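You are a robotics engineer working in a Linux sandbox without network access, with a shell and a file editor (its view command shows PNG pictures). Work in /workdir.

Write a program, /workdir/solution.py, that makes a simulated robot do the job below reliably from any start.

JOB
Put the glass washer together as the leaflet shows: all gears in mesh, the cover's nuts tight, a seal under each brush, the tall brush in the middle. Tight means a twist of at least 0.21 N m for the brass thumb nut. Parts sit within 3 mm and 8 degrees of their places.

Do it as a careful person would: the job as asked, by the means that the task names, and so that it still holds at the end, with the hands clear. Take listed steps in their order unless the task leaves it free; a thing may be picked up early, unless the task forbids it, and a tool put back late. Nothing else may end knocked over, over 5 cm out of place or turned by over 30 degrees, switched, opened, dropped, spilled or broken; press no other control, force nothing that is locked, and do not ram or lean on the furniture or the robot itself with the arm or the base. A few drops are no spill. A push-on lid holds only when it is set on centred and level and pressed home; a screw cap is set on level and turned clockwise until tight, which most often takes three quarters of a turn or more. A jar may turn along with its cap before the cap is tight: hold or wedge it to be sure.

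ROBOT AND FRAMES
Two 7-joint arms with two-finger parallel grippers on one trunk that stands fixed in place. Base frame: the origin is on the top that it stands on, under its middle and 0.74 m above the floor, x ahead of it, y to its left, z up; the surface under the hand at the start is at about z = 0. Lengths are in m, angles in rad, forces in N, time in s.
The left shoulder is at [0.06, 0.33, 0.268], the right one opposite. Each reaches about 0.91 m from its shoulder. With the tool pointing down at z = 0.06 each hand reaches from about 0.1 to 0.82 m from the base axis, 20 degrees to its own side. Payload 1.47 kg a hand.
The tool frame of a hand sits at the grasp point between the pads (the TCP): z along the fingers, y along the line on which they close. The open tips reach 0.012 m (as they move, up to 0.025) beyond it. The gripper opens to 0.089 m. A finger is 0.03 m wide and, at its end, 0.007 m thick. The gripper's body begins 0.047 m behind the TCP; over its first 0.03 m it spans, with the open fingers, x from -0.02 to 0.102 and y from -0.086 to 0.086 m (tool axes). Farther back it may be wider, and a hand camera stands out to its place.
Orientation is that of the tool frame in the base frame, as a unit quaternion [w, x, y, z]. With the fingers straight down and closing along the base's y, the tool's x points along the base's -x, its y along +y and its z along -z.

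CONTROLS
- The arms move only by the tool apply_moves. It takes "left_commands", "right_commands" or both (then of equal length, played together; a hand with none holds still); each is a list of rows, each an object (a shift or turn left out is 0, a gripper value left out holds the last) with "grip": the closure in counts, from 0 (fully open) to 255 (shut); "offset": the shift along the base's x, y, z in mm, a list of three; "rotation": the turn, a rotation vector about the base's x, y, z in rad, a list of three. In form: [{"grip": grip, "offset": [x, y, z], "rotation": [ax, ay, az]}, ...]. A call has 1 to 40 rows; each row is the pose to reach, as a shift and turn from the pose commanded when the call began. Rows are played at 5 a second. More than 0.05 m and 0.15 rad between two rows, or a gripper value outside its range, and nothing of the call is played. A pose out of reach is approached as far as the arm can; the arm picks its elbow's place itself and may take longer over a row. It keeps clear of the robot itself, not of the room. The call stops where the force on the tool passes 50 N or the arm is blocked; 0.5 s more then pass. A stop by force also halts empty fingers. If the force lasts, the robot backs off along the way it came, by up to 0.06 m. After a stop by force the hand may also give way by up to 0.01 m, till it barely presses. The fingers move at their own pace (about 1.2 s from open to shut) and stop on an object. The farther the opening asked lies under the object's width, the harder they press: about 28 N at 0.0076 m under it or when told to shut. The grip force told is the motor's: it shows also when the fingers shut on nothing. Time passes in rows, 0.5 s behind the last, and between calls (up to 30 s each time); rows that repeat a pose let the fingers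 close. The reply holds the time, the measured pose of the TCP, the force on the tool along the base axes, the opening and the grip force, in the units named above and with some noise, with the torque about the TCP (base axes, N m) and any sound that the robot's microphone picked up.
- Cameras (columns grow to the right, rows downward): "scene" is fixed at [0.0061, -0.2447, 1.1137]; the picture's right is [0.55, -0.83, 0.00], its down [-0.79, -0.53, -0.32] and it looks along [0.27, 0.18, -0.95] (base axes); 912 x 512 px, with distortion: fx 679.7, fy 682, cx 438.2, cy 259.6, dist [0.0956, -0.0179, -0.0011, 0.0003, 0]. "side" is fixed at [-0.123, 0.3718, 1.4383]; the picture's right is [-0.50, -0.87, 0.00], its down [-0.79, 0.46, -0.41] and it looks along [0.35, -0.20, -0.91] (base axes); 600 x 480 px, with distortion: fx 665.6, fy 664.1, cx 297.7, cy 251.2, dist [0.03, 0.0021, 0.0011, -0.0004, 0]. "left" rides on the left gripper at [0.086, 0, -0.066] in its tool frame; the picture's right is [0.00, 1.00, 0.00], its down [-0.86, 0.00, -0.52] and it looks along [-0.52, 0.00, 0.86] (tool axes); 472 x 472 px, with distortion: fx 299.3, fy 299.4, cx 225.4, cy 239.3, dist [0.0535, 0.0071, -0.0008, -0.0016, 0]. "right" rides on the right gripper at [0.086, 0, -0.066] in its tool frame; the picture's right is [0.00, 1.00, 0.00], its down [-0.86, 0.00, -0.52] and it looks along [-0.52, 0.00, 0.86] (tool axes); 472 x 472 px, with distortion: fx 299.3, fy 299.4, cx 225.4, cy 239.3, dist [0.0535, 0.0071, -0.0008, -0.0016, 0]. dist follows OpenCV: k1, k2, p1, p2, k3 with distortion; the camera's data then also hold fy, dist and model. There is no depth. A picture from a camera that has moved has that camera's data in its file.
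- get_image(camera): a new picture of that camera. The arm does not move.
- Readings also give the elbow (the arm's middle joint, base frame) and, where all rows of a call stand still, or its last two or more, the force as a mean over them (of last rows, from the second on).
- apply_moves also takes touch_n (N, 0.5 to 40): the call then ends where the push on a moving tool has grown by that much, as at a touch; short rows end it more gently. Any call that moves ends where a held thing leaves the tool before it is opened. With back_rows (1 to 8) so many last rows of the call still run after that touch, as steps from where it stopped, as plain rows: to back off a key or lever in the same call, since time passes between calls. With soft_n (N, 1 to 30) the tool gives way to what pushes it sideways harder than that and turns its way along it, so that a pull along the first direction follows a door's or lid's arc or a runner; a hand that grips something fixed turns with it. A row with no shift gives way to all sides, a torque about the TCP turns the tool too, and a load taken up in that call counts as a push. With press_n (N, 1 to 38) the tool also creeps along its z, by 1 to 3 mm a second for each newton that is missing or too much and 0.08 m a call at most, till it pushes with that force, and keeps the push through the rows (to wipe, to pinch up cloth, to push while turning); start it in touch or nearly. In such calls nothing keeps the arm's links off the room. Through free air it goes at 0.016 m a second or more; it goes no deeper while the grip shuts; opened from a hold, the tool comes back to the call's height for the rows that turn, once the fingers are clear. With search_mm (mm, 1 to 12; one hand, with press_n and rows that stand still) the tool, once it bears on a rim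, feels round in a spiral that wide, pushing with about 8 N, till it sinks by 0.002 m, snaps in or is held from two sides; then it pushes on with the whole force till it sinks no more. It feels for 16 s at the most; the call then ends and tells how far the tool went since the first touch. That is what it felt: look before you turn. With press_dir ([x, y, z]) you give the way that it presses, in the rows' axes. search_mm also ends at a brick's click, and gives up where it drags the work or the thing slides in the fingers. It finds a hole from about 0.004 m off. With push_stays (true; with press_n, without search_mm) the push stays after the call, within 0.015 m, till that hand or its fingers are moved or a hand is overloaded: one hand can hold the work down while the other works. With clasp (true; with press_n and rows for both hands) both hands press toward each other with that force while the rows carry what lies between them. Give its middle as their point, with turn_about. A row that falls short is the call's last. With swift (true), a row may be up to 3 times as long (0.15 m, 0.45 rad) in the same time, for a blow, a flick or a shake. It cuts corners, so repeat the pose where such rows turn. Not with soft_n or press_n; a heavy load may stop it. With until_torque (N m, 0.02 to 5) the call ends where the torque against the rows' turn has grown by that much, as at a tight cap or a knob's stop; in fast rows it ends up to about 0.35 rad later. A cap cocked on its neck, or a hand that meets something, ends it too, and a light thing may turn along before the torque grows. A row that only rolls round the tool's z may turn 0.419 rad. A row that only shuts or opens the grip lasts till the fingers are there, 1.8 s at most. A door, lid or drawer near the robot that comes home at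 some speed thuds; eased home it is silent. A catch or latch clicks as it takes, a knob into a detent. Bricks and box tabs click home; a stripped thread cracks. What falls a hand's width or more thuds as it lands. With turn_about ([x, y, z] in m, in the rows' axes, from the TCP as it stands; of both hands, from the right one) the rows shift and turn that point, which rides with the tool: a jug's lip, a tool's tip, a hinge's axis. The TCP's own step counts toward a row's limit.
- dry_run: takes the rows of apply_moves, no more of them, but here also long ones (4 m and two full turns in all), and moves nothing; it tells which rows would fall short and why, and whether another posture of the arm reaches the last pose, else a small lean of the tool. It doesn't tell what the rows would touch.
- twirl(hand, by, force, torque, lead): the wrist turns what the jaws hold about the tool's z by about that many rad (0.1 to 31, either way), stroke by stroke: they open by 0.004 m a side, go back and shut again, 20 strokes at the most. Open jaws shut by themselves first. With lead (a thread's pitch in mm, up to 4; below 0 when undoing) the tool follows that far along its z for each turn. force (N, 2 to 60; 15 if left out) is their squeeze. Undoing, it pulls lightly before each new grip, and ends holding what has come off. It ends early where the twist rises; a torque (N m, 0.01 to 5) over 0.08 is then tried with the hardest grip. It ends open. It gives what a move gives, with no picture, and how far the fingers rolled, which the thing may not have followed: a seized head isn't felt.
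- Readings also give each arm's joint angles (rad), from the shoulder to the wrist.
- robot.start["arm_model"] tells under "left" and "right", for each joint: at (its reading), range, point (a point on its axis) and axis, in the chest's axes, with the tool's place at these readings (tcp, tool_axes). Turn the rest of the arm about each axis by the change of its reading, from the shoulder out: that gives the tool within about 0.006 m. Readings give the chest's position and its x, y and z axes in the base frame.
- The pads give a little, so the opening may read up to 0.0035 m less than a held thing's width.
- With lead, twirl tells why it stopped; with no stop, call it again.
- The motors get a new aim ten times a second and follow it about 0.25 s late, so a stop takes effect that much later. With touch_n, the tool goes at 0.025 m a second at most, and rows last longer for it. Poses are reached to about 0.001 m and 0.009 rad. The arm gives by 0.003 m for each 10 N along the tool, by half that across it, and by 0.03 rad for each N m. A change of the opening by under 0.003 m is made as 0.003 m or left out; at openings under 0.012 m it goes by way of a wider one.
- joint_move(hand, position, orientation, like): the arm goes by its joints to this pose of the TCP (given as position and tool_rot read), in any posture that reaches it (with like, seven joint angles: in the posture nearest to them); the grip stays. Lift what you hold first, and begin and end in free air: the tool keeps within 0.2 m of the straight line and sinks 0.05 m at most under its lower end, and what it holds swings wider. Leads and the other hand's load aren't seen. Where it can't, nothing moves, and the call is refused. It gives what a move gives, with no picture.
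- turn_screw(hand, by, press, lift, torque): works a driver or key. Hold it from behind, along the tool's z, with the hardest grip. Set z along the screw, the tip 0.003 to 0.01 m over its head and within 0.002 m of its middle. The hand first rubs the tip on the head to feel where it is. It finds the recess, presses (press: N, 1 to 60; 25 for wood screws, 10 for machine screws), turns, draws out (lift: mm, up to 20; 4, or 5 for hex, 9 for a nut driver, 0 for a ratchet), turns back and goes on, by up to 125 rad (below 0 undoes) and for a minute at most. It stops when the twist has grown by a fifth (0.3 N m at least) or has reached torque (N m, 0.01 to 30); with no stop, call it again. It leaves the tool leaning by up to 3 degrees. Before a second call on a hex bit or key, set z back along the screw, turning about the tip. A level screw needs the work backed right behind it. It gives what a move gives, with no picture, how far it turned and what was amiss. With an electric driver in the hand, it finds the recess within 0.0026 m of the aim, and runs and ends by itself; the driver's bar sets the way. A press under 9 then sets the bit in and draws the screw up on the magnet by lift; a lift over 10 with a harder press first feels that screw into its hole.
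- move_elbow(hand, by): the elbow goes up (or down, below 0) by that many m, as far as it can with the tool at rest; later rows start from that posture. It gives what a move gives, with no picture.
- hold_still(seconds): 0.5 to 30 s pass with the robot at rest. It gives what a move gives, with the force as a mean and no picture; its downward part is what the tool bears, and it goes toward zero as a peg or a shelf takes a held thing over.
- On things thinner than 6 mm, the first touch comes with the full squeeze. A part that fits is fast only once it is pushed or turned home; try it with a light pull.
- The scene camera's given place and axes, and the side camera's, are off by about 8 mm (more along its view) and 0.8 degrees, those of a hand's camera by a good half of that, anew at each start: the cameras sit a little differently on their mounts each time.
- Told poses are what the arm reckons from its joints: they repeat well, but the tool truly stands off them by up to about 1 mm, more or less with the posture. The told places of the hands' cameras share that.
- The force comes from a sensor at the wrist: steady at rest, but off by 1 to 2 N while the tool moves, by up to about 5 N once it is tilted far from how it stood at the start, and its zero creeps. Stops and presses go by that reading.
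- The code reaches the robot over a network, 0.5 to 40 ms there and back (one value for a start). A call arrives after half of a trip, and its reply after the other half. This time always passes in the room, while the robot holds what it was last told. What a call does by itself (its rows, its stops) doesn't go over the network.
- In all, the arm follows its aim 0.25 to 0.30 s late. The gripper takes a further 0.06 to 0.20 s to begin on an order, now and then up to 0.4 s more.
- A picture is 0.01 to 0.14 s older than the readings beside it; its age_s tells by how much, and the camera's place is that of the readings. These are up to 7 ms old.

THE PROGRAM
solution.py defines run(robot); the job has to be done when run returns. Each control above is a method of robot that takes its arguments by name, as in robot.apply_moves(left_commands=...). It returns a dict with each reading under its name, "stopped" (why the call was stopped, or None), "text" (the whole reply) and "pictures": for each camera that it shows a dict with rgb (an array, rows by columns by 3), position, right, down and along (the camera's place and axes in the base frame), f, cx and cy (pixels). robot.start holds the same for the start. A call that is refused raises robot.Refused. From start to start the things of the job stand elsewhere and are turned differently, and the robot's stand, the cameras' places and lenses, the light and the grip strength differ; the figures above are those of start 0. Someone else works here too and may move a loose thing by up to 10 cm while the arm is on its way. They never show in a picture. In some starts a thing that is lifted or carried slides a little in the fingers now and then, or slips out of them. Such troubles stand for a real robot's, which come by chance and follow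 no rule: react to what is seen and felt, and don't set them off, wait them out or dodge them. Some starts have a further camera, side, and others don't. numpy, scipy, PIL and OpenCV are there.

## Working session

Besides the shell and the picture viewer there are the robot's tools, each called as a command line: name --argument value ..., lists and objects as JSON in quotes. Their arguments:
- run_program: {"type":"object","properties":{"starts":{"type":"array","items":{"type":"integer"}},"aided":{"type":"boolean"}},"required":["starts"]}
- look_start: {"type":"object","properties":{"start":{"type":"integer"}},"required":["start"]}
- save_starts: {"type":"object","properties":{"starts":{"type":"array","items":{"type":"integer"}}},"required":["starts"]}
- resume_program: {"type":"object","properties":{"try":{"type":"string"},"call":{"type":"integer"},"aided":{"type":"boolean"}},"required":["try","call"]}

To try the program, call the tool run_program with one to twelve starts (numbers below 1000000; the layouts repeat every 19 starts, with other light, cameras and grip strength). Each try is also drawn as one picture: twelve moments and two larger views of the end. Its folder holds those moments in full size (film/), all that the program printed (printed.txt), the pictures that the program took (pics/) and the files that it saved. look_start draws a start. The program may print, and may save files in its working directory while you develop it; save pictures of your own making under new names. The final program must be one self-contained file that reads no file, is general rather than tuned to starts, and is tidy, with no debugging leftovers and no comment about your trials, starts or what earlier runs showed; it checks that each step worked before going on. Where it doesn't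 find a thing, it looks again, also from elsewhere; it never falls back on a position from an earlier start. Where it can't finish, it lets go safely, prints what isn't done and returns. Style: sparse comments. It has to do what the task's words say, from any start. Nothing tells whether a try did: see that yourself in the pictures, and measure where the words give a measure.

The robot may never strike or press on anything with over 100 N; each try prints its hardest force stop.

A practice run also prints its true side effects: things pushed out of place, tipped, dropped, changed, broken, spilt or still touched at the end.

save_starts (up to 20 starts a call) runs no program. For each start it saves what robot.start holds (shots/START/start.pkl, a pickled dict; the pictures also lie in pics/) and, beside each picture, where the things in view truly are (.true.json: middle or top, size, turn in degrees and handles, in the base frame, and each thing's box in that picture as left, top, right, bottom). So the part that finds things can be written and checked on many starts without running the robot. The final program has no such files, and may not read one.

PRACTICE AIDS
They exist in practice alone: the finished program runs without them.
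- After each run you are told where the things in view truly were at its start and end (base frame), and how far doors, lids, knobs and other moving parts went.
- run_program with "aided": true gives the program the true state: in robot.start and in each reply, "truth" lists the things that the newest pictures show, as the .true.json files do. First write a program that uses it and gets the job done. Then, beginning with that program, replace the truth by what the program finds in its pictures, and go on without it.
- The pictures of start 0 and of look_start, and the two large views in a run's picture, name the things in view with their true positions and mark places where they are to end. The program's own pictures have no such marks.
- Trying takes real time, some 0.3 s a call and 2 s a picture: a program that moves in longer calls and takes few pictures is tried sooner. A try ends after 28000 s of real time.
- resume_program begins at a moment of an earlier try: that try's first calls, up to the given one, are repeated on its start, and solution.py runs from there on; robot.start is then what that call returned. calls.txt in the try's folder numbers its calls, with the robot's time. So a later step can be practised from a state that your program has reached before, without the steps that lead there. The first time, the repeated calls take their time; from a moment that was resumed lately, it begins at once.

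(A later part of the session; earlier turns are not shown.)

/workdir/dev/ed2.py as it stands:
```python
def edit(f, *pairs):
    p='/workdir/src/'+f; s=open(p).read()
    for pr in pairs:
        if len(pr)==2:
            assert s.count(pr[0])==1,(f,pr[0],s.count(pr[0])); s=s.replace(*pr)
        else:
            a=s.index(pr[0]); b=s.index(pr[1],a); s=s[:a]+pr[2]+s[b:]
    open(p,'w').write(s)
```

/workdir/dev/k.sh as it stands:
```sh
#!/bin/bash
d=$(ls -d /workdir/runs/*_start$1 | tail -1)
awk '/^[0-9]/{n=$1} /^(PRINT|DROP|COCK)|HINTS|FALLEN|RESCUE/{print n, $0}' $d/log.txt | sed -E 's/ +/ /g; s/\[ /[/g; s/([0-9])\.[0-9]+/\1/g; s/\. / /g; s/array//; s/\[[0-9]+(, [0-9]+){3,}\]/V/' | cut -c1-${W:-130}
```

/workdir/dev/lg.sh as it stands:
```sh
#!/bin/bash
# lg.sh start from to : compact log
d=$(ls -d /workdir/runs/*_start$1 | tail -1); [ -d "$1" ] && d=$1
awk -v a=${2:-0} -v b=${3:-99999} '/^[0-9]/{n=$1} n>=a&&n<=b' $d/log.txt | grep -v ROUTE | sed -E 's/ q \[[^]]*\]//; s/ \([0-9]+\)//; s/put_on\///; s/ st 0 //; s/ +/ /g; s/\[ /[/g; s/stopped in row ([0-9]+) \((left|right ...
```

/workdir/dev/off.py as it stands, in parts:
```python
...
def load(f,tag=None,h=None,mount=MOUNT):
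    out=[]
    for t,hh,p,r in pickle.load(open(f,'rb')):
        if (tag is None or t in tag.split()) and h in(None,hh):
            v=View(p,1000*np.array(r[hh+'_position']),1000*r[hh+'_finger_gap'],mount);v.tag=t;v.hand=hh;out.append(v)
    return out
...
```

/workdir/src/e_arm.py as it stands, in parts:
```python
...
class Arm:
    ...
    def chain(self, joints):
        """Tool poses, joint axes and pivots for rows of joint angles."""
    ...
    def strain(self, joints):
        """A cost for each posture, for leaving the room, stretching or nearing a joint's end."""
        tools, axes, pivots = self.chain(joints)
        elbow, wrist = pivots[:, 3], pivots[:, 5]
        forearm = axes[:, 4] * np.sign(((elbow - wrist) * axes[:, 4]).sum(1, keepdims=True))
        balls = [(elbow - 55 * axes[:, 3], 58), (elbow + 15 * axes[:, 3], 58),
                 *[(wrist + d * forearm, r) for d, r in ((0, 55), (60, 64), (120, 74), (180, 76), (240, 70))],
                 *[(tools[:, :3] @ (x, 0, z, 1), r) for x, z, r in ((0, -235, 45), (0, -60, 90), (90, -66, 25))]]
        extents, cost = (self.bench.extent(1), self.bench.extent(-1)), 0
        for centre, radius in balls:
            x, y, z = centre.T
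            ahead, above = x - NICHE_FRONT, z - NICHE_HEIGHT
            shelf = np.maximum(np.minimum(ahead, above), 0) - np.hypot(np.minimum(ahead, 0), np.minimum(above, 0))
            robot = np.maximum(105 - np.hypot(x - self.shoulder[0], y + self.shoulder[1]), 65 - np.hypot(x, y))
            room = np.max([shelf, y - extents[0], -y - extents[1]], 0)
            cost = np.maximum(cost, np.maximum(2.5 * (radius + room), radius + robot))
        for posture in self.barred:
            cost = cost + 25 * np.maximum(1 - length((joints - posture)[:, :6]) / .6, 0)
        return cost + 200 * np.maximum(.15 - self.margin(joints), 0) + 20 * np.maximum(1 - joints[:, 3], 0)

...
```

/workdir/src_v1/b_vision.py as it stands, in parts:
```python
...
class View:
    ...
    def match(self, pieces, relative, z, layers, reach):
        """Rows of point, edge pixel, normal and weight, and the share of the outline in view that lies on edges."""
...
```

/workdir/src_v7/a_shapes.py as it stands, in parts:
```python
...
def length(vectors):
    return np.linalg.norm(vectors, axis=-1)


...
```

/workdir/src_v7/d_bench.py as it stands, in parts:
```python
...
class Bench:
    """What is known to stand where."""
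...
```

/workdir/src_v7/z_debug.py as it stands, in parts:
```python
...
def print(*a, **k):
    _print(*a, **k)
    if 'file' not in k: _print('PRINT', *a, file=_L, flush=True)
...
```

```bash
cd /workdir; cd dev; cat sb.sh lq.sh; for s in 124 129; do echo == $s; grep -n -B9 -A4 'blocked' ../runs/027_start$s/log.txt | sed -E 's/ +/ /g; s/\[ /[/g' | cut -c1-230; done; cat ../runs/027_start124/printed.txt | tail -5; ls ../runs/027_start124
```

```text
#!/bin/bash
# sb.sh start pattern before after
/workdir/dev/lg.sh $1 2>/dev/null | sed -E 's/ M [-0-9.]+//; s/fit\///; s/ \{.stops.*//; s/: the force on the tool changed.*//' | grep -B${3:-8} -A${4:-0} -E "PRINT.*($2)"
#!/bin/bash
# with ROUTE lines and joints
d=$(ls -d /workdir/runs/*_start$1 | tail -1)
awk -v a=$2 -v b=$3 '/^[0-9]/{n=$1} n>=a&&n<=b' $d/log.txt | grep -v STOCK | sed -E 's/ [0-9.]+ \([0-9]+\)//; s/recover\///; s/ gap.* F / F /; s/ M [-0-9.]+//; s/ +/ /g; s/\[ /[/g; s/stopped in row ([0-9]+) \((left|right) hand\)/STOP\1/; s/\[[0-9]+(, [0-9]+){3,}\]/V/; s/(ROUTE hazard [-0-9.]+ stops .).*/\1/' | cut -c1-${W:-230}
== 124
779-637 961.2 (2386) r fit/put_on/fetch/take [416.8 -331.5 214.3] h-59.9/40.0 gap 33.5 g 0.0 F [0.7 0. 0.6] M -0.04 q [0.33 -0.47 0.03 2.65 -0.83 1. 1.88] st 0 
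780- MEASURE 638 tall brush slack 6 [418.88 -334.74 5. ] moved [0.14 -0.26] -0.00 share 0.86
781- MEASURE 638 tall brush slack 18 [418.88 -334.74 5. ] moved [0.13 -0.26] -0.00 share 0.87
782-639 962.1 (2387) r fit/put_on/fetch/take/settle [417.6 -332.8 209.3] h-59.9/40.1 gap 33.5 g 0.1 F [0.9 0.1 1. ] M -0.06 q [0.32 -0.46 0.03 2.66 -0.84 0.99 1.89] st 0 
783-640 962.9 (2388) r fit/put_on/fetch/take/settle [417. -331.5 209. ] h-59.9/40.0 gap 33.5 g 0.1 F [0.8 0. 0.8] M -0.05 q [0.32 -0.46 0.03 2.66 -0.84 0.99 1.9 ] st 0 
784-641 965.3 (2390) r fit/put_on/fetch/take/lower [417.2 -331.6 165. ] h-59.9/40.1 gap 33.5 g 0.0 F [1.2 0. 1. ] M -0.08 q [0.29 -0.36 0.04 2.71 -0.93 0.89 2.02] st 0 
785-642 966.7 (2392) r fit/put_on/fetch/take/lift/grip [417.1 -331.6 164.9] h-59.9/40.0 gap 21.6 g 27.9 F [1.1 0.1 0.9] M -0.08 q [0.29 -0.36 0.04 2.71 -0.93 0.89 2.02] st 0 
786-643 968.5 (2395) r fit/put_on/fetch/take/lift/rise [416.1 -331.3 235.5] h-59.9/40.0 gap 21.6 g 28.3 F [0.8 0.5 -0.2] M -0.08 q [0.32 -0.5 0.04 2.62 -0.79 1.05 1.83] st 0 
787- ROUTE hazard 17.7 stops 3 [1.21 -0.63 -0. 2.47 -0.35 0.65 0.54]
788:644 971.4 (2401) r fit/put_on/insert/travel [411.5 -332.6 355.7] h-60.0/39.5 gap 21.6 g 27.4 F [1.1 0.2 -0.2] M -0.08 q [0.35 -0.58 0.05 2.35 -0.68 1.36 1.58] st 0 stopped in row 4 (right hand): the arm was blocked (forearm on
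789-645 972.6 (2403) r fit/put_on/insert/travel [416.4 -331.7 235.9] h-60.0/40.1 gap 21.6 g 27.4 F [1. 0.1 0. ] M -0.08 q [0.3 -0.5 0.06 2.62 -0.79 1.05 1.82] st 7 {'the right forearm leant on something, up to 11 N': '', 'hardest 
790:PRINT Setback: stopped in row 4 (right hand): the arm was blocked (forearm on something outside); the commanded pose is now the measured one
791- ROUTE hazard 6.8 stops 2 [0.59 -0.75 0. 2.89 -0.86 0.87 1.66]
792-646 974.2 (2406) r recover/let_go/set_down/travel [370.3 -250.2 204.3] h-30.6/40.1 gap 21.6 g 28.2 F [1. 0.3 -0.1] M -0.06 q [0.57 -0.76 0.01 2.9 -0.86 0.85 1.65] st 0 {'hardest press of base, trunk or arm so far': '52 N'}
793-647 977.9 (2411) r recover/let_go/set_down/lower [371. -250.5 164.9] h-30.6/40.2 gap 21.6 g 28.2 F [0.6 0.2 1.1] M -0.06 q [0.5 -0.65 0.04 2.95 -0.97 0.73 1.79] st 0 stopped in row 16 (right hand): the force on the tool change
794-648 979.1 (2412) r recover/let_go/grip [371. -250.6 164.8] h-30.7/40.1 gap 31.7 g 0.2 F [0.7 0.6 0.5] M -0.06 q [0.5 -0.65 0.04 2.95 -0.97 0.73 1.79] st 0 {'hardest press of base, trunk or arm so far': '52 N'}
== 129
748-612 933.1 (2245) r fit/put_on/fetch/take/travel [428.3 -366. 214.2] h-59.8/40.1 gap 33.6 g 0.1 F [-1.6 -0.4 -0.2] M 0.15 q [0.19 -0.47 0.03 2.67 -0.87 0.91 1.8 ] st 0 
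749-613 934.1 (2246) r fit/put_on/fetch/take [428.4 -366.1 214.2] h-59.8/40.1 gap 33.6 g 0.1 F [-1.6 -0.2 0. ] M 0.14 q [0.19 -0.47 0.03 2.67 -0.87 0.91 1.8 ] st 0 
750- MEASURE 614 tall brush slack 6 [429.83 -369.04 5. ] moved [0.02 0.02] 0.00 share 0.90
751- MEASURE 614 tall brush slack 18 [429.83 -369.04 5. ] moved [0.02 0.02] 0.00 share 0.90
752-615 935.0 (2247) r fit/put_on/fetch/take/settle [428.8 -366. 208.9] h-59.7/40.1 gap 33.6 g 0.1 F [-0.7 -0.1 -0.3] M 0.06 q [0.19 -0.46 0.03 2.67 -0.88 0.9 1.82] st 0 
753-616 937.4 (2249) r fit/put_on/fetch/take/lower [428.5 -366.3 164.7] h-59.8/40.1 gap 33.6 g 0.0 F [-0.9 -0.2 -0.3] M 0.10 q [0.15 -0.35 0.04 2.71 -0.99 0.8 1.96] st 0 
754-617 938.6 (2251) r fit/put_on/fetch/take/lift/grip [428.5 -366.3 164.7] h-59.8/40.1 gap 22.1 g 27.7 F [-1. -0.3 -0.4] M 0.11 q [0.15 -0.35 0.04 2.71 -0.99 0.8 1.96] st 0 
755-618 940.3 (2254) r fit/put_on/fetch/take/lift/rise [427.6 -366.4 234.6] h-59.8/40.1 gap 22.1 g 28.6 F [-1. 0.1 -1.3] M 0.08 q [0.19 -0.5 0.04 2.64 -0.83 0.96 1.75] st 0 
756- ROUTE hazard 20.3 stops 3 [1.11 -0.84 -0. 2.61 -0. 0.67 -0.01]
757:619 944.1 (2261) r fit/put_on/insert/travel [419.3 -366.3 346. ] h-59.9/39.4 gap 22.1 g 27.8 F [-1. -0.3 -1.1] M 0.10 q [0.23 -0.61 0.04 2.41 -0.69 1.25 1.5 ] st 0 stopped in row 4 (right hand): the arm was blocked (forearm on
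758-620 945.2 (2263) r fit/put_on/insert/travel [427.9 -366.5 234.7] h-59.8/39.9 gap 22.1 g 28.0 F [-0.9 0.1 -1.1] M 0.08 q [0.17 -0.5 0.05 2.64 -0.82 0.95 1.74] st 8 {'hardest press of base, trunk or arm so far': '52 N'}
759:PRINT Setback: stopped in row 4 (right hand): the arm was blocked (forearm on something outside); the commanded pose is now the measured one
760- ROUTE hazard 6.4 stops 2 [-0.07 -0.8 0. 2.92 0.85 0.8 -1.54]
761-621 948.3 (2268) r recover/let_go/set_down/travel [363.9 -305.7 183.8] h-1.5/7.9 gap 22.1 g 27.2 F [-0.4 -0.4 -1.2] M 0.01 q [0.05 -0.65 0.03 2.78 0.03 0.88 0.09] st 0 {'hardest press of base, trunk or arm so far': '52 N'}
762-622 950.9 (2272) r recover/let_go/set_down/travel [374.9 -256. 208.9] h53.6/39.9 gap 22.1 g 28.2 F [-0.4 -0.4 -1.9] M 0.02 q [-0.05 -0.8 -0.01 2.92 0.85 0.79 -1.54] st 0 {'hardest press of base, trunk or arm so far': '52 N'}
763-623 951.7 (2273) r recover/let_go/set_down/travel [375.1 -256.2 204.5] h53.5/40.0 gap 22.1 g 28.4 F [-0.3 -0.3 -1.6] M 0.03 q [-0.05 -0.79 -0.01 2.93 0.86 0.78 -1.55] st 0 {'hardest press of base, trunk or arm so far': '52 N'}
Setback: the nut slipped out of the hand
Setback: the seal slipped out of the hand
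Setback: stopped in row 4 (right hand): the arm was blocked (forearm on something outside); the commanded pose is now the measured one
sim 1026 s, real 2481 s, cpu 62 s
calls.txt
film
film.png
log.txt
pics
printed.txt
solution.py
views.pkl
```

```bash
cd /workdir/dev; grep -H 'blocked' ../runs/*/log.txt | grep -v PRINT | sed -E 's/ +/ /g; s/\[ /[/g; s/gap.* q / q /; s/..\/runs\///; s/stopped in row//; s/the arm was blocked//' | cut -c1-220; echo; grep -H -o "hardest press[^}]*" ../runs/*/log.txt | sort | uniq | sed 's/..\/runs\///; s/log.txt:hardest press of base, trunk or arm so far//' | cut -c1-60 | tr '\n' ' '; echo;  grep -H -o "the [a-z]* [a-z ]* leant[^:]*" ../runs/*/log.txt | sed 's/..\/runs\///'
```

```text
010_start33/log.txt:305 424.2 (762) l put_on/take/travel [542. 264.4 190.6] h-13.4/-0.9  q [0.1 0.1 0.03 2.02 -0.01 1.03 -0.1 ] st 0 stopped (left hand): ; the commanded pose is now the measured one {'the left forearm le
010_start33/log.txt:306 426.6 (765) l put_on/take/travel [539.8 242.3 177.6] h-14.5/-0.9  q [0.13 0.12 0.05 2.04 -0.01 0.99 -0.07] st 0 stopped (left hand):  (forearm on something outside); the commanded pose is now the 
012_start42/log.txt:2 5.8 (7) r park/travel [258.7 -202.2 342.7] h162.9/-1.1  q [0.78 -0.85 -0.11 2.38 -0.1 1.59 -2.14] st 74 stopped (right hand):  (hand on something outside); the commanded pose is now the measured one
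012_start52/log.txt:230 346.6 (763) r recover/survey/overview/use/park/travel [428.4 65.2 239.3] h147.4/-4.7  q [0.6 0.26 0.29 1.69 -0.17 1.23 -1.63] st 0 stopped (right hand): ; the commanded pose is now the measured on
012_start52/log.txt:231 348.3 (765) r recover/let_go/rise [419.3 64.3 229.7] h147.5/-4.5  q [0.6 0.25 0.29 1.74 -0.17 1.21 -1.62] st 0  1 (right hand):  (forearm on something outside); the commanded pose is now the measu
012_start52/log.txt:338 551.7 (1582) r recover/survey/overview/use/park/travel [425.9 50.1 225.1] h121.7/-7.1  q [0.52 0.24 0.37 1.76 -0.22 1.21 -1.16] st 0 stopped (right hand): ; the commanded pose is now the measured 
012_start53/log.txt:2 5.0 (6) r park/travel [266.4 -198.8 356.2] h167.6/-0.8  q [0.82 -0.81 -0.14 2.32 -0.12 1.61 -2.21] st 73 stopped (right hand): ; the commanded pose is now the measured one {'the right wrist leant on
012_start53/log.txt:3 6.2 (8) r park/travel [270.5 -196.9 355.6] h164.4/-1.7  q [0.8 -0.81 -0.13 2.33 -0.11 1.59 -2.16] st 71 stopped (right hand):  (hand on something outside); the commanded pose is now the measured one
012_start53/log.txt:4 7.4 (10) r park/travel [274.1 -194.7 355. ] h161.8/-2.2  q [0.79 -0.81 -0.12 2.33 -0.11 1.57 -2.13] st 69 stopped (right hand):  (hand on something outside); the commanded pose is now the measured o
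012_start53/log.txt:5 8.6 (12) r park/travel [276.9 -194.2 355.1] h159.4/-2.7  q [0.78 -0.81 -0.12 2.34 -0.11 1.56 -2.09] st 67 stopped (right hand):  (hand on something outside); the commanded pose is now the measured o
012_start53/log.txt:6 9.8 (14) r park/travel [280.1 -192.3 355.4] h157.0/-3.2  q [0.76 -0.8 -0.11 2.34 -0.11 1.54 -2.05] st 65 stopped (right hand):  (hand on something outside); the commanded pose is now the measured on
012_start53/log.txt:7 11.0 (15) r park/travel [283.4 -191.2 355. ] h154.8/-3.7  q [0.75 -0.8 -0.1 2.34 -0.11 1.52 -2.02] st 63 stopped (right hand):  (hand on something outside); the commanded pose is now the measured on
012_start53/log.txt:8 12.2 (17) r park/travel [286.1 -190.6 354.9] h152.5/-4.2  q [0.74 -0.8 -0.09 2.35 -0.11 1.51 -1.99] st 61 stopped (right hand):  (hand on something outside); the commanded pose is now the measured o
020_start52/log.txt:241 320.6 (485) r [192.1 -47.5 149.4] h60.1/0.6  q [1.9 -0.6 -0.75 2.69 -0.49 0.96 0.48] st 30  2 (right hand): ; the commanded pose is now the measured one {'the right forearm leant on something, up 
020_start52/log.txt:243 323.3 (488) r let_go/rise [189.4 -35.7 161.6] h60.9/0.2  q [1.92 -0.56 -0.72 2.63 -0.46 1. 0.47] st 16  3 (right hand):  (forearm on something outside); the commanded pose is now the measured one 
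020_start66/log.txt:225 303.8 (443) r [236. -86.5 148. ] h60.8/1.8  q [1.8 -0.74 -0.85 2.73 -0.64 1.03 0.4 ] st 73  2 (right hand):  (forearm on something outside); the commanded pose is now the measured one {'the right 
020_start66/log.txt:227 306.4 (446) r let_go/rise [234.7 -86.6 163.3] h61.3/1.4  q [1.8 -0.76 -0.8 2.7 -0.62 1.09 0.39] st 74  3 (right hand):  (forearm on something outside); the commanded pose is now the measured one {
020_start67/log.txt:229 303.1 (478) r [284.1 -133.1 148.6] h29.6/9.6  q [1.45 -0.81 -0.74 2.84 -0.73 0.93 0.77] st 58  3 (right hand):  (forearm on something outside); the commanded pose is now the measured one {'the rig
020_start67/log.txt:231 306.8 (484) r let_go/rise [285.6 -132.6 208.6] h29.5/9.8  q [1.39 -0.87 -0.56 2.73 -0.57 1.09 0.69] st 63  4 (right hand):  (forearm on something outside); the commanded pose is now the measured o
020_start68/log.txt:232 309.4 (441) r [242.4 -179.7 156.8] h-0.5/21.0  q [1.2 -1.28 -0.39 3.13 -0.74 1.11 1.35] st 95  4 (right hand):  (forearm on something outside); the commanded pose is now the measured one {'the rig
020_start68/log.txt:234 313.4 (448) r let_go/rise [246.5 -179.8 180.1] h-0.9/21.4  q [1.14 -1.27 -0.28 3.08 -0.62 1.11 1.27] st 79  3 (right hand):  (forearm on something outside); the commanded pose is now the measured 
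025_start2/log.txt:59 99.3 (190) r fit/put_on/insert/travel [419.5 -212. 190.6] h58.6/43.6  q [1.17 -1.13 -1.31 2.81 -0.86 0.5 -0.4 ] st 69  9 (right hand):  (forearm on something outside); the commanded pose is now the 
025_start2/log.txt:598 1156.9 (2405) r recover/track_washer/overview/use/park/travel [422.2 289.2 195.3] h85.5/5.3  q [0.99 1.17 0.14 0.33 -0.04 1.58 -0.45] st 13  2 (right hand):  (hand on the other arm); the commanded 
025_start4/log.txt:480 718.7 (1649) r recover/rescue/look_round/travel [506.8 -551.8 215.3] h-155.3/10.5  q [0.44 0.71 -1.25 1.56 0.56 1.64 1.82] st 0 stopped (right hand):  (forearm on something outside); the commanded 
025_start4/log.txt:482 721.6 (1656) r recover/track_washer/overview/use/park/travel [495.4 -553.1 219.6] h-153.7/9.2  q [0.4 0.67 -1.21 1.56 0.53 1.67 1.78] st 21 stopped (right hand): ; the commanded pose is now the mea
025_start4/log.txt:483 723.3 (1658) r let_go/rise [493.5 -551.4 221. ] h-153.9/9.6  q [0.43 0.74 -1.3 1.55 0.6 1.72 1.74] st 39  1 (right hand):  (forearm on something outside); the commanded pose is now the measured one
025_start9/log.txt:700 1422.1 (2757) r recover/rescue/take/travel [153.1 -323.3 217.4] h-6.9/-31.1  q [-0.32 -0.91 0.2 2.75 0.13 1.84 -0.13] st 0  6 (right hand):  (arm near the robot's body); the commanded pose is now t
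026_start14/log.txt:296 571.3 (1425) r recover/rescue/let_go/set_down/travel [220. -227.1 189.8] h86.6/10.8  q [0.26 -1.26 0.1 3. 0.27 1.33 -1.27] st 13  1 (right hand):  (forearm on something outside); the commanded pos
026_start14/log.txt:299 578.2 (1437) r recover/let_go/set_down/travel [215.3 -220.4 329.1] h89.0/10.5  q [0.23 -1.11 0.08 2.54 0.25 1.65 -1.26] st 2  1 (right hand):  (forearm on something outside); the commanded pose is
026_start14/log.txt:301 582.7 (1444) r recover/let_go/set_down/travel [217.7 -225.4 188.8] h87.9/9.7  q [0.23 -1.24 0.15 2.98 0.31 1.35 -1.32] st 25  1 (right hand):  (forearm on something outside); the commanded pose is
026_start14/log.txt:304 589.6 (1455) r recover/let_go/set_down/travel [213.9 -217.6 368.4] h89.4/9.7  q [0.24 -1.05 0.08 2.4 0.23 1.73 -1.24] st 18  1 (right hand):  (forearm on something outside); the commanded pose is 
026_start14/log.txt:307 595.5 (1465) r let_go/set_down/travel [214.6 -219.5 189.2] h89.4/9.8  q [0.24 -1.24 0.17 2.98 0.33 1.36 -1.33] st 49  1 (right hand):  (forearm on something outside); the commanded pose is now the
026_start4/log.txt:677 1035.1 (2523) r recover/rescue/let_go/set_down/travel [450.8 -122.7 194.5] h174.2/32.1  q [0.38 0.35 -0.02 1.69 0.24 1.62 -2.74] st 12 stopped (right hand):  (forearm on something outside); the com
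026_start4/log.txt:678 1037.3 (2528) r recover/let_go/set_down/travel [446.3 -127.8 188.8] h171.3/31.4  q [0.39 0.33 -0.04 1.73 0.23 1.59 -2.68] st 34 stopped (right hand):  (forearm on something outside); the commanded 
026_start4/log.txt:679 1039.5 (2535) r recover/let_go/set_down/travel [439.9 -133. 181.5] h168.8/30.4  q [0.41 0.31 -0.05 1.78 0.22 1.56 -2.62] st 54 stopped (right hand): ; the commanded pose is now the measured one {'t
026_start4/log.txt:680 1041.7 (2543) r recover/let_go/set_down/travel [431.7 -139. 176.5] h164.8/28.3  q [0.44 0.27 -0.08 1.84 0.2 1.52 -2.54] st 68 stopped (right hand):  (forearm on something outside); the commanded po
027_start124/log.txt:644 971.4 (2401) r fit/put_on/insert/travel [411.5 -332.6 355.7] h-60.0/39.5  q [0.35 -0.58 0.05 2.35 -0.68 1.36 1.58] st 0  4 (right hand):  (forearm on something outside); the commanded pose is now
027_start129/log.txt:619 944.1 (2261) r fit/put_on/insert/travel [419.3 -366.3 346. ] h-59.9/39.4  q [0.23 -0.61 0.04 2.41 -0.69 1.25 1.5 ] st 0  4 (right hand):  (forearm on something outside); the commanded pose is now

010_start33/': '133 N', 'stops so far': 1 010_start33/': '133 N', 'stops so far': 2 012_start42/': '45 N', 'stops so far': 1 012_start52/': '55 N', 'stops so far': 1 012_start52/': '55 N', 'stops so far': 2 012_start52/': '55 N', 'stops so far': 3 012_start53/': '60 N', 'stops so far': 2 012_start53/': '65 N', 'stops so far': 3 012_start53/': '65 N', 'stops so far': 4 012_start53/': '65 N', 'stops so far': 5 012_start53/': '65 N', 'stops so far': 6 012_start53/': '65 N', 'stops so far': 7 020_start52/': '57 N' 020_start66/': '40 N' 020_start66/': '57 N' 020_start67/': '543 N' 020_start68/': '419 N' 025_start2/': '974 N' 025_start4/': '55 N' 026_start14/': '295 N' 026_start4/': '44 N' 027_start124/':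 '52 N' 027_start129/': '52 N' 
010_start33/log.txt:the left forearm leant on something, up to 134 N'
010_start33/log.txt:the left forearm leant on something, up to 62 N'
012_start42/log.txt:the right wrist leant on something, up to 51 N'
012_start52/log.txt:the right forearm leant on something, up to 56 N'
012_start52/log.txt:the right forearm leant on something, up to 51 N'
012_start52/log.txt:the right forearm leant on something, up to 51 N'
012_start52/log.txt:the right forearm leant on something, up to 19 N'
012_start52/log.txt:the right forearm leant on something, up to 38 N'
012_start53/log.txt:the right wrist leant on something, up to 23 N'
012_start53/log.txt:the right wrist leant on something, up to 65 N'
012_start53/log.txt:the right wrist leant on something, up to 69 N'
012_start53/log.txt:the right wrist leant on something, up to 47 N'
012_start53/log.txt:the right wrist leant on something, up to 49 N'
012_start53/log.txt:the right wrist leant on something, up to 48 N'
012_start53/log.txt:the right wrist leant on something, up to 49 N'
020_start52/log.txt:the right forearm leant on something, up to 22 N'
020_start52/log.txt:the right forearm leant on something, up to 57 N'
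020_start66/log.txt:the right forearm leant on something, up to 71 N'
020_start66/log.txt:the right forearm leant on something, up to 58 N'
020_start67/log.txt:the right forearm leant on something, up to 548 N'
020_start67/log.txt:the right forearm leant on something, up to 57 N'
020_start68/log.txt:the right forearm leant on something, up to 421 N'
020_start68/log.txt:the right forearm leant on something, up to 94 N'
025_start2/log.txt:the right forearm leant on something, up to 978 N'
025_start2/log.txt:the right forearm leant on something, up to 934 N'
025_start2/log.txt:the right forearm leant on something, up to 932 N'
025_start2/log.txt:the right forearm leant on something, up to 852 N'
025_start4/log.txt:the right forearm leant on something, up to 57 N'
025_start4/log.txt:the right forearm leant on something, up to 9 N'
025_start4/log.txt:the right forearm leant on something, up to 32 N'
025_start4/log.txt:the right forearm leant on something, up to 51 N'
026_start14/log.txt:the right forearm leant on something, up to 299 N'
026_start14/log.txt:the right forearm leant on something, up to 7 N'
026_start14/log.txt:the right forearm leant on something, up to 95 N'
026_start14/log.txt:the right forearm leant on something, up to 286 N'
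026_start14/log.txt:the right forearm leant on something, up to 84 N'
026_start14/log.txt:the right forearm leant on something, up to 78 N'
026_start4/log.txt:the right forearm leant on something, up to 46 N'
026_start4/log.txt:the right forearm leant on something, up to 38 N'
026_start4/log.txt:the right forearm leant on something, up to 35 N'
026_start4/log.txt:the right forearm leant on something, up to 49 N'
026_start4/log.txt:the right forearm leant on something, up to 26 N'
027_start124/log.txt:the right forearm leant on something, up to 52 N'
027_start124/log.txt:the right forearm leant on something, up to 11 N'
027_start129/log.txt:the right forearm leant on something, up to 53 N'
```

```bash
cd /workdir/dev; cat > cont.py <<'E'
import re
SH=[367,360,362,360,303,350,363,360,364,345,320,368,362,315,310,313,358,368,355]
class R:
    def __init__(s,n): s.start=pickle.load(open(f'/workdir/shots/{n}/start.pkl','rb'))
A={h[0]:Arm(R(0),h,Bench()) for h in('left','right')}
def logs():
    for f in sorted(glob.glob('/workdir/runs/*/log.txt')):
        s=int(f.split('start')[1].split('/')[0])
        for l in open(f):
            m=re.match(r'(\d+) [\d.]+ \(\d+\) ([lr]) .* q \[([^\]]*)\]',l)
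            if m: yield f.split('/')[3],s%19,int(m[1]),m[2],np.array(m[3].split(),float),'blocked' in l
E
cat cont.py - <<'E' | ./py
a=A['r'];print(a.pivots,a.axes,a.home_joints,a.limits)
for run,lay,n,h,q,b in logs():
    if b and (run,n) in [('010_start33',305),('010_start33',306),('012_start42',2),('012_start52',230),('012_start52',338),('012_start53',2),('025_start4',480),('026_start4',677),('026_start4',679),('027_start124',644),('027_start129',619)]:
        T,ax,pv=[x[0] for x in A[h].chain(q[None])];w=pv[5];f=ax[4]*np.sign((pv[3]-w)@ax[4]);B=np.array([f,ax[5],np.cross(f,ax[5])])
        ys=np.arange(-300,300,5.);E=np.c_[ys*0+SH[lay],w[1]+ys,ys*0+607];L=(E-w)@B.T
        d=length(L-np.outer(np.clip(L[:,0],0,340),(1,0,0)));k=d.argmin()
        print(run,n,'wrist',w.round(),'edge pt',L[k].round(),'d',d[k].round(),'dir',B[:,1],'up',B[:,2],'fwd',B[:,0],'ax4',B@ax[3],'tool',(B@(T[:3,3]-w)).round())
E
```

```text
[[  60.03 -329.88  268.  ]
 [  60.03 -329.88  268.  ]
 [  15.69 -466.29  523.5 ]
 [  65.38 -456.67  537.3 ]
 [ 394.74 -337.54  512.2 ]
 [ 394.74 -337.54  512.2 ]
 [ 463.42 -305.01  415.2 ]] [[ 0.    0.    1.  ]
 [-0.95  0.31  0.  ]
 [-0.15 -0.47  0.87]
 [-0.28  0.87  0.41]
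 [ 0.87  0.41 -0.27]
 [-0.43  0.9  -0.  ]
 [ 0.   -0.   -1.  ]] [ 1.26 -0.51 -1.01  2.16 -0.44  1.3  -2.7 ] [[-3.05 -2.02 -3.05 -0.05 -3.05 -1.66 -3.05]
 [ 3.05  2.06  3.05  3.16  3.05  3.11  3.05]]
010_start33 305 wrist [470. 277. 442.] edge pt [225.   4. -56.] d 56.0 dir [0.11 0.99 0.07] up [ 0.52  0.01 -0.85] fwd [-0.85  0.13 -0.52] ax4 [0.   1.   0.01] tool [-192.   -0.  172.]
010_start33 306 wrist [468. 257. 427.] edge pt [235.   6. -60.] d 60.0 dir [0.15 0.98 0.1 ] up [ 0.56  0.   -0.83] fwd [-0.82  0.18 -0.55] ax4 [0.   1.   0.01] tool [-199.   -0.  165.]
012_start42 2 wrist [ 195. -250.  591.] edge pt [-83. -70. -12.] d 109.0 dir [-0.65  0.76  0.01] up [-0.04 -0.02 -1.  ] fwd [-0.76 -0.65  0.04] ax4 [-0.    0.99 -0.1 ] tool [-71.  -0. 248.]
012_start52 230 wrist [372.  23. 487.] edge pt [171. -33. -60.] d 69.0 dir [-0.74  0.59 -0.34] up [ 0.36 -0.08 -0.93] fwd [-0.57 -0.81 -0.15] ax4 [-0.    0.99 -0.17] tool [-154.   -0.  207.]
012_start52 338 wrist [367.  14. 475.] edge pt [180. -41. -61.] d 74.0 dir [-0.73  0.56 -0.39] up [ 0.4  -0.12 -0.91] fwd [-0.56 -0.82 -0.14] ax4 [-0.    0.98 -0.22] tool [-158.   -0.  204.]
012_start53 2 wrist [ 205. -248.  604.] edge pt [-82. -71.   3.] d 108.0 dir [-0.66  0.75  0.02] up [-0.06 -0.02 -1.  ] fwd [-0.75 -0.66  0.05] ax4 [-0.    0.99 -0.12] tool [-66.  -0. 250.]
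025_start4 480 wrist [ 525. -524.  471.] edge pt [358. -16. -65.] d 70.0 dir [0.75 0.65 0.07] up [ 0.2  -0.12 -0.97] fwd [-0.63  0.75 -0.22] ax4 [-0.    0.85  0.53] tool [-59.   0. 251.]
026_start4 677 wrist [ 518. -155.  440.] edge pt [284.   1. -45.] d 45.0 dir [-0.31  0.95  0.06] up [ 0.45  0.21 -0.87] fwd [-0.84 -0.24 -0.49] ax4 [-0.    0.97  0.24] tool [-64.   0. 250.]
026_start4 679 wrist [ 503. -159.  429.] edge pt [277.  -1. -48.] d 48.0 dir [-0.3   0.95  0.02] up [ 0.5   0.17 -0.85] fwd [-0.81 -0.25 -0.53] ax4 [-0.    0.98  0.22] tool [-79.   0. 246.]
027_start124 644 wrist [ 274. -233.  550.] edge pt [-31. -55. -38.] d 73.0 dir [-0.37  0.66 -0.66] up [ 0.2  -0.64 -0.74] fwd [-0.91 -0.41  0.11] ax4 [-0.    0.78 -0.63] tool [-126.    0.  225.]
027_start129 619 wrist [ 277. -265.  536.] edge pt [-18. -57. -52.] d 80.0 dir [-0.25  0.69 -0.68] up [ 0.23 -0.64 -0.74] fwd [-0.94 -0.34  0.  ] ax4 [-0.    0.77 -0.64] tool [-150.    0.  210.]
```

```bash
cd /workdir/dev; python - <<'E'
from ed2 import *
edit('e_arm.py',("""        balls = [(elbow - 55 * axes[:, 3], 58), (elbow + 15 * axes[:, 3], 58),
""","""        balls = [(elbow - 55 * axes[:, 3], 58), (elbow + 15 * axes[:, 3], 58),
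                 (wrist - 52 * axes[:, 5], 62), (wrist + 80 * forearm - 35 * axes[:, 5], 58),
"""))
E
cat cont.py - <<'E' | ./py
from collections import defaultdict
D=defaultdict(list)
for run,lay,n,h,q,b in logs(): D[run,lay,h].append((n,b,*q))
out=[]
for (run,lay,h),r in D.items():
    r=np.array(r);T,ax,pv=A[h].chain(r[:,2:]);w=pv[:,5];f=ax[:,4]*np.sign(((pv[:,3]-w)*ax[:,4]).sum(1,keepdims=True))
    S=[]
    for c,rad in((w-52*ax[:,5],62),(w+80*f-35*ax[:,5],58)):
        ah,ab=c[:,0]-SH[lay],c[:,2]-607;S.append(rad+np.maximum(np.minimum(ah,ab),0)-np.hypot(np.minimum(ah,0),np.minimum(ab,0)))
    for k in np.where(np.max(S,0)>-12)[0]: out.append((round(max(S[0][k],S[1][k])),round(S[0][k]),round(S[1][k]),run,lay,int(r[k,0]),'BLOCK'*int(r[k,1])))
for o in sorted(out)[::-1][:45]:print(*o[1:])
E
export OMP_NUM_THREADS=1 OPENBLAS_NUM_THREADS=1
(timeout 500 python mock.py 0 1 2 3 4 5 6 7 8 9 > /tmp/m1.txt 2>&1 &  timeout 500 python mock.py 10 11 12 13 14 15 16 17 18 > /tmp/m2.txt 2>&1; wait); cat /tmp/m1.txt /tmp/m2.txt | sed 's/array//g; s/ \+/ /g; s/st130..-130//g' | cut -c1-260
```

```text
27 -48 027_start124 10 644 BLOCK
23 -45 026_start7 7 1032 
20 -46 027_start129 15 619 BLOCK
17 10 026_start3 3 765 
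17 -34 026_start3 3 784 
5 17 025_start18 18 365 
14 -57 025_start18 18 896 
13 0 026_start18 18 1030 
12 -59 026_start18 18 948 
12 -59 024_start113 18 596 
12 -59 021_start75 18 625 
11 -41 027_start132 18 642 
11 -71 019_start57 0 642 
7 -1 013_start52 14 572 
7 -2 021_start71 14 627 
7 -2 021_start71 14 626 
7 -3 027_start128 14 519 
7 -3 027_start128 14 518 
7 -50 027_start127 13 629 
7 -50 021_start70 13 568 
-8 7 025_start18 18 364 
6 -1 022_start109 14 592 
6 -3 022_start109 14 591 
6 -67 026_start18 18 949 
6 -69 027_start133 0 669 
4 -16 021_start75 18 555 
3 -3 013_start52 14 573 
3 -18 024_start113 18 524 
3 -18 024_start113 18 523 
3 -19 021_start75 18 554 
2 -29 022_start79 3 526 
-2 2 023_start6 6 271 
1 -5 026_start3 3 787 
1 -44 021_start70 13 558 
1 -49 027_start133 0 670 
0 -47 027_start127 13 619 
-1 -61 027_start125 11 640 
-2 -37 027_start126 12 524 
-10 -2 026_start4 4 697 
-10 -2 026_start4 4 696 
-3 -33 024_start117 3 542 
-3 -33 024_start117 3 541 
-3 -34 022_start79 3 527 
-4 -16 024_start117 3 540 
-4 -45 019_start57 0 542 
0 25s [501. 555.] 663 610 (19, 'r', '-', ([ 430., -305., 215.]), ([ 0.6, -0.4, -0.5, 2.4, -0.2, 1.1, -2.4]))   rSE(388,-402)h53/15:19 !18v
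1 25s [629. 561.] 649 603 (63, 'r', '-', ([ 376., -269., 215.]), ([ 0.6, -0.5, -0.4, 2.5, -0.2, 1.1, -2.3]))  rNU(469,-288)h-120/0:10  rSE(387,-158)h-179/0:15 rSE(408,-377)h60/15:18 !17v
2 26s [482. 567.] 622 603 (47, 'r', '-', ([ 394., -243., 215.]), ([ 0.7, -0.4, -0.4, 2.5, -0.2, 1.1, -2.3])) st80..-130 rNU(477,-300)h-50/0:9  rSE(412,-387)h58/15:18 !16v
3 28s [512. 494.] 746 503 (1, 'r', 'tall brush', ([ 416., -108., 373.]), ([ 0.3, -0.7, 0.2, 2.5, 0.4, 0.8, -0.4]))  rNU(522,-194)h-50/0:9  rSE(460,-281)h59/15:18 rTA(528,-266)h30/40:18 !15v
4 26s [486. 557.] 593 663 (1, 'r', 'cover', ([ 379., -108., 212.]), ([ 0.6, -0. , -0. , 2.1, -0. , 1.4, -0. ]))   rSE(336,-456)h54/15:19 !16v
5 25s [501. 602.] 530 702 (4, 'r', 'tall brush', ([ 418., -101., 380.]), ([ 0.5, -0.7, 0. , 2.5, 0.2, 0.7, -0.2]))  rNU(501,-381)h-120/0:10  rSE(416,-253)h-173/0:18 rSE(442,-471)h61/15:19 rTA(510,-452)h0/40:11
6 27s [545. 490.] 783 490 (27, 'l', '-', ([330., 245., 215.]), ([ 0.6, -0.7, -0.3, 2.6, -0.2, 1.2, -2.3]))  rNU(466,-169)h-125/0:13  rSE(397,-252)h55/15:22 !17 !17v
7 29s [482. 550.] 691 557 (121, 'r', '-', ([ 430., -330., 215.]), ([ 0.9, -0.5, -0.8, 2.4, -0.4, 1.1, -2.4])) !14v !61v !14v  rNU(514,-257)h-50/0:10 st130..0 rSE(448,-343)h57/15:18 !16v
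8 23s [483. 556.] 643 613 (50, 'r', '-', ([ 345., -187., 215.]), ([ 0.7, -0.5, -0.2, 2.6, -0.1, 1.1, -2.1]))   rSE(425,-395)h58/15:18 !18v
9 20s [564. 499.] 734 495 (9, 'r', 'tall brush', ([331., -84., 361.]), ([ 0.4, -0.7, 0.2, 2.4, 0.4, 1.1, -0.6]))  rNU(466,-204)h-125/0:12 st10..-130 rSE(397,-288)h60/15:20 !18v
10 29s [538. 551.] 686 551 (5, 'r', 'nut', ([147., 30., 189.]), ([ 1.3, -0.3, 0. , 2.5, 0. , 1. , 0.2])) rPI(279,-326)h-23/0:18 st90..-130  rSE(348,-344)h58/15:25 !21v
11 26s [483. 524.] 690 599 (19, 'r', '-', ([ 430., -365., 215.]), ([ 0.5, -0.4, -0.5, 2.4, -0.2, 1.1, -2.6]))  rNU(464,-305)h-125/0:9  rSE(392,-169)h-178/0:11 rSE(397,-389)h56/15:19 !16v
12 25s [512. 504.] 731 505 (9, 'r', 'tall brush', ([ 339., -124., 355.]), ([ 0.3, -0.8, 0.2, 2.4, 0.4, 1.1, -0.7]))   rSE(382,-298)h59/15:23 !19v
13 27s [576. 509.] 751 507 (16, 'l', 'short brush', ([240., 463., 294.]), ([-1.2, -1. , 0.3, 2.5, 0.3, 1.6, 0.1])) rPI(272,-279)h-20/0:16  rNU(408,-207)h-50/0:10  rSE(342,-293)h57/15:28 !24v !21v !21v
14 25s [542. 482.] 793 490 (0, '')  rNU(419,-168)h-55/0:11  rSE(350,-31)h-60/15:19 rSE(349,-251)h54/15:29 !25
15 28s [528. 594.] 640 601 (50, 'r', '-', ([ 386., -254., 215.]), ([ 0.6, -0.5, -0.4, 2.5, -0.2, 1.1, -2.3])) rPI(290,-371)h71/0:17  rNU(425,-296)h65/-15:23 !23v st70..-130 rSE(360,-383)h63/15:20 !15v
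16 24s [497. 548.] 534 706 (62, 'r', '-', ([ 330., -266., 215.]), ([ 0.5, -0.7, -0.2, 2.7, -0.1, 1.2, -2.4]))  rNU(469,-418)h-55/0:10  rSE(399,-501)h54/15:18 !18v
17 23s [482. 562.] 638 606 (71, 'r', '-', ([ 370., -278., 215.]), ([ 0.6, -0.6, -0.4, 2.6, -0.2, 1.1, -2.4]))  rNU(469,-318)h-55/0:10  rSE(399,-401)h54/15:19 !15v
18 24s [482. 502.] 790 503 (3, 'r', 'short brush', ([ 450., -165., 243.]), ([ 0.5, -0.1, -0. , 2.1, -0.3, 1.2, -0.6]))  rNU(492,-205)h-125/0:10  rSE(426,-290)h57/15:19 rTA(495,-277)h30/40:10
```

```bash
cd /workdir/dev; ./sb.sh 132 'nut slipped' 8 6 | cut -c1-170; ./k.sh 132 | grep -v None | head -40; ./sb.sh 132 'missed the nut' 10 2 | cut -c1-170
```

```text
 MEASURE 190 nut slack 6 [489.49 -148.45 5. ] moved [-0.6 2.23] -0.00 share 0.94
 MEASURE 190 nut slack 18 [489.49 -148.46 5. ] moved [-0.6 2.23] -0.00 share 0.94
191 292.3 r fetch/take/settle [490. -148.6 70. ] h-60.1/0.1 gap 36.8 g 0.0 F [-0.2 0.3 0.1] 
192 294.4 r fetch/take/lower [489.4 -148.8 34. ] h-60.1/0.1 gap 36.8 g 0.0 F [0.2 0.1 0.2] 
193 295.8 r fetch/take/lift/grip [489.4 -148.8 34. ] h-60.1/0.1 gap 26.0 g 28.0 F [0.3 0.2 0.6] 
194 297.5 r fetch/take/lift/rise [489.2 -148.4 104.2] h-60.1/0.1 gap 26.0 g 27.9 F [-0.1 -0.1 -0.5] 
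195 298.8 r insert/travel [489.3 -148.7 150.4] h-60.1/0.1 gap 26.0 g 27.9 F [-0.1 0.1 -0.7] 
196 300.6 r insert/travel [495.3 -5. 155.4] h0.8/-0.5 gap 0.0 g 22.6 F [-3.7 3.5 -1.5]stopped (right hand): the held thing left the tool; the commanded pose is
PRINT Setback: the nut slipped out of the hand
197 302.6 r recover/let_go/grip [491.7 -1.3 154.9] h1.3/-0.5 gap 10.0 g 0.0 F [-0.2 0.1 0. ] 
198 303.7 r recover/let_go/rise [496.9 -9.5 209.6] h-0.3/-0.2 gap 10.0 g 0.0 F [0. 0.2 0. ] st 26 
199 306.3 r recover/track_washer/overview/use/park/travel [355.3 -194.4 229.8] h-0.3/0.1 gap 10.0 g 0.1 F [0.1 0.1 0.2] 
200 307.7 r recover/track_washer/overview/use/park/travel [390. -330.1 230.1] h0.1/0.0 gap 10.0 g 0.1 F [0.2 0.3 0.1] 
201 310.6 l recover/track_washer/overview/travel [378.8 131.1 284.9] h0.1/10.0 gap 45.6 g 0.1 F [-0.2 -0.2 -0.4] 
202 312.0 l recover/track_washer/overview/travel [378.8 131.2 284.8] h0.1/10.0 gap 88.8 g 0.0 F [-0.1 -0.1 -0.4] 
196 PRINT Setback: the nut slipped out of the hand
266 FALLEN nut [648 18 160.] share 60 [640 19 180 ] 61 0 
266 FALLEN nut [638 172 160.] share 59 [637 179 186] 120 -90 
266 RESCUE PLAN left 27 (-75, -14, -175)
266 RESCUE PLAN left 27 (-75, -14, -175)
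266 PRINT Setback: the left arm has no clear way
325 FALLEN nut [698 140 70.] share 72 [691 133 100] 121 -179 
325 FALLEN nut [648 18 160.] share 65 [647 22 176] 120 -180 
325 RESCUE PLAN left 147 (-65, 56, 5)
325 RESCUE PLAN left 147 (-65, 56, 5)
392 PRINT Setback: no nut stands ready
460 FALLEN nut [696 64 94.] share 58 [698 78 89] 121 -180 
460 FALLEN nut [648 18 160.] share 68 [645 24 172] 62 0 
460 FALLEN nut [640 174 160.] share 60 [638 179 185] 121 -91 
460 RESCUE PLAN left 38 (-75, -14, 176)
460 RESCUE PLAN left 38 (-75, -14, 176)
460 PRINT Setback: the left arm has no clear way
519 FALLEN nut [698 60 100.] share 67 [696 79 85] 60 -1 
519 FALLEN nut [698 148 94.] share 71 [705 154 78 ] 121 177 
519 FALLEN nut [650 18 160.] share 66 [651 34 169] 120 -180 
519 RESCUE PLAN left 391 (-105, 16, 0)
519 RESCUE PLAN left 391 (-105, 16, 0)
519 PRINT Setback: no nut stands ready
580 FALLEN nut [690 68 88.] share 71 [702 80 82] 120 180 
580 FALLEN nut [648 20 160.] share 65 [652 28 167] 120 -180 
580 RESCUE PLAN left 118 (-95, 25, 0)
580 RESCUE PLAN left 118 (-95, 25, 0)
580 PRINT Setback: no nut stands ready
639 FALLEN nut [648 24 154.] share 71 [655 36 154 ] 61 0 
639 RESCUE PLAN left 39 (105, 45, -3)
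639 RESCUE PLAN left 39 (105, 45, -3)
648 PRINT Setback: the fingers missed the nut
719 FALLEN nut [662 36 136.] share 65 [654 30 164] 120 -180 
719 RESCUE PLAN left 44 (-65, 56, 5)
719 RESCUE PLAN left 44 (-65, 56, 5)
719 PRINT Setback: the left arm has no clear way
778 FALLEN nut [696 144 82.] share 75 [694 131 97] 120 -178 
778 FALLEN nut [648 20 160.] share 63 [648 31 175] 121 -180 
778 RESCUE PLAN left 189 (-65, 55, 4)
778 RESCUE PLAN left 189 (-65, 55, 4)
 RESCUE PLAN left 39.4 (105, 45, -3)
 RESCUE PLAN left 39.4 (105, 45, -3)
641 1115.3 r recover/rescue/take/use/park/travel [389.9 -330.2 230.2] h0.1/-0.0 gap 88.4 g 0.0 F [0.1 0. 0. ] 
642 1117.5 l recover/rescue/take/travel [390. 471. 310.4] h0.0/0.0 gap 88.8 g 0.0 F [0.4 0.1 0.7] st 30 
643 1119.2 l recover/rescue/take/travel [460.2 353.8 310. ] h7.6/22.3 gap 88.8 g 0.0 F [-0.3 -1. -0.7] 
644 1120.7 l recover/rescue/take/travel [639.2 38.1 308.5] h-3.4/44.1 gap 88.8 g 0.2 F [-1.2 -0.2 -2. ] st 30 
645 1125.2 l recover/rescue/take/travel [638.9 38.1 212.7] h-3.4/44.3 gap 36.4 g 0.0 F [-1.4 -0.3 -1.5] 
646 1125.9 l recover/rescue/take/settle [639.2 38.4 207.6] h-3.4/44.3 gap 36.4 g 0.1 F [-1.1 -0.3 -1.5] 
647 1128.1 l recover/rescue/take/lower [639.9 38.1 171.6] h-3.4/44.3 gap 36.4 g 0.0 F [-1.1 -0.2 -1.5] 
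648 1129.7 l recover/rescue/take/lift/grip [639.7 38.4 171.4] h-3.4/44.3 gap 0.0 g 22.7 F [-1.2 -0.1 -1.6] 
PRINT Setback: the fingers missed the nut
649 1130.6 l recover/let_go/grip [639.7 38.3 171.4] h-3.4/44.3 gap 10.0 g 0.1 F [-1.2 0.1 -1.6] 
650 1131.6 l recover/let_go/rise [638.7 38.7 209.3] h-3.3/44.3 gap 10.0 g 0.0 F [-1.4 0.1 -1.8] 
```

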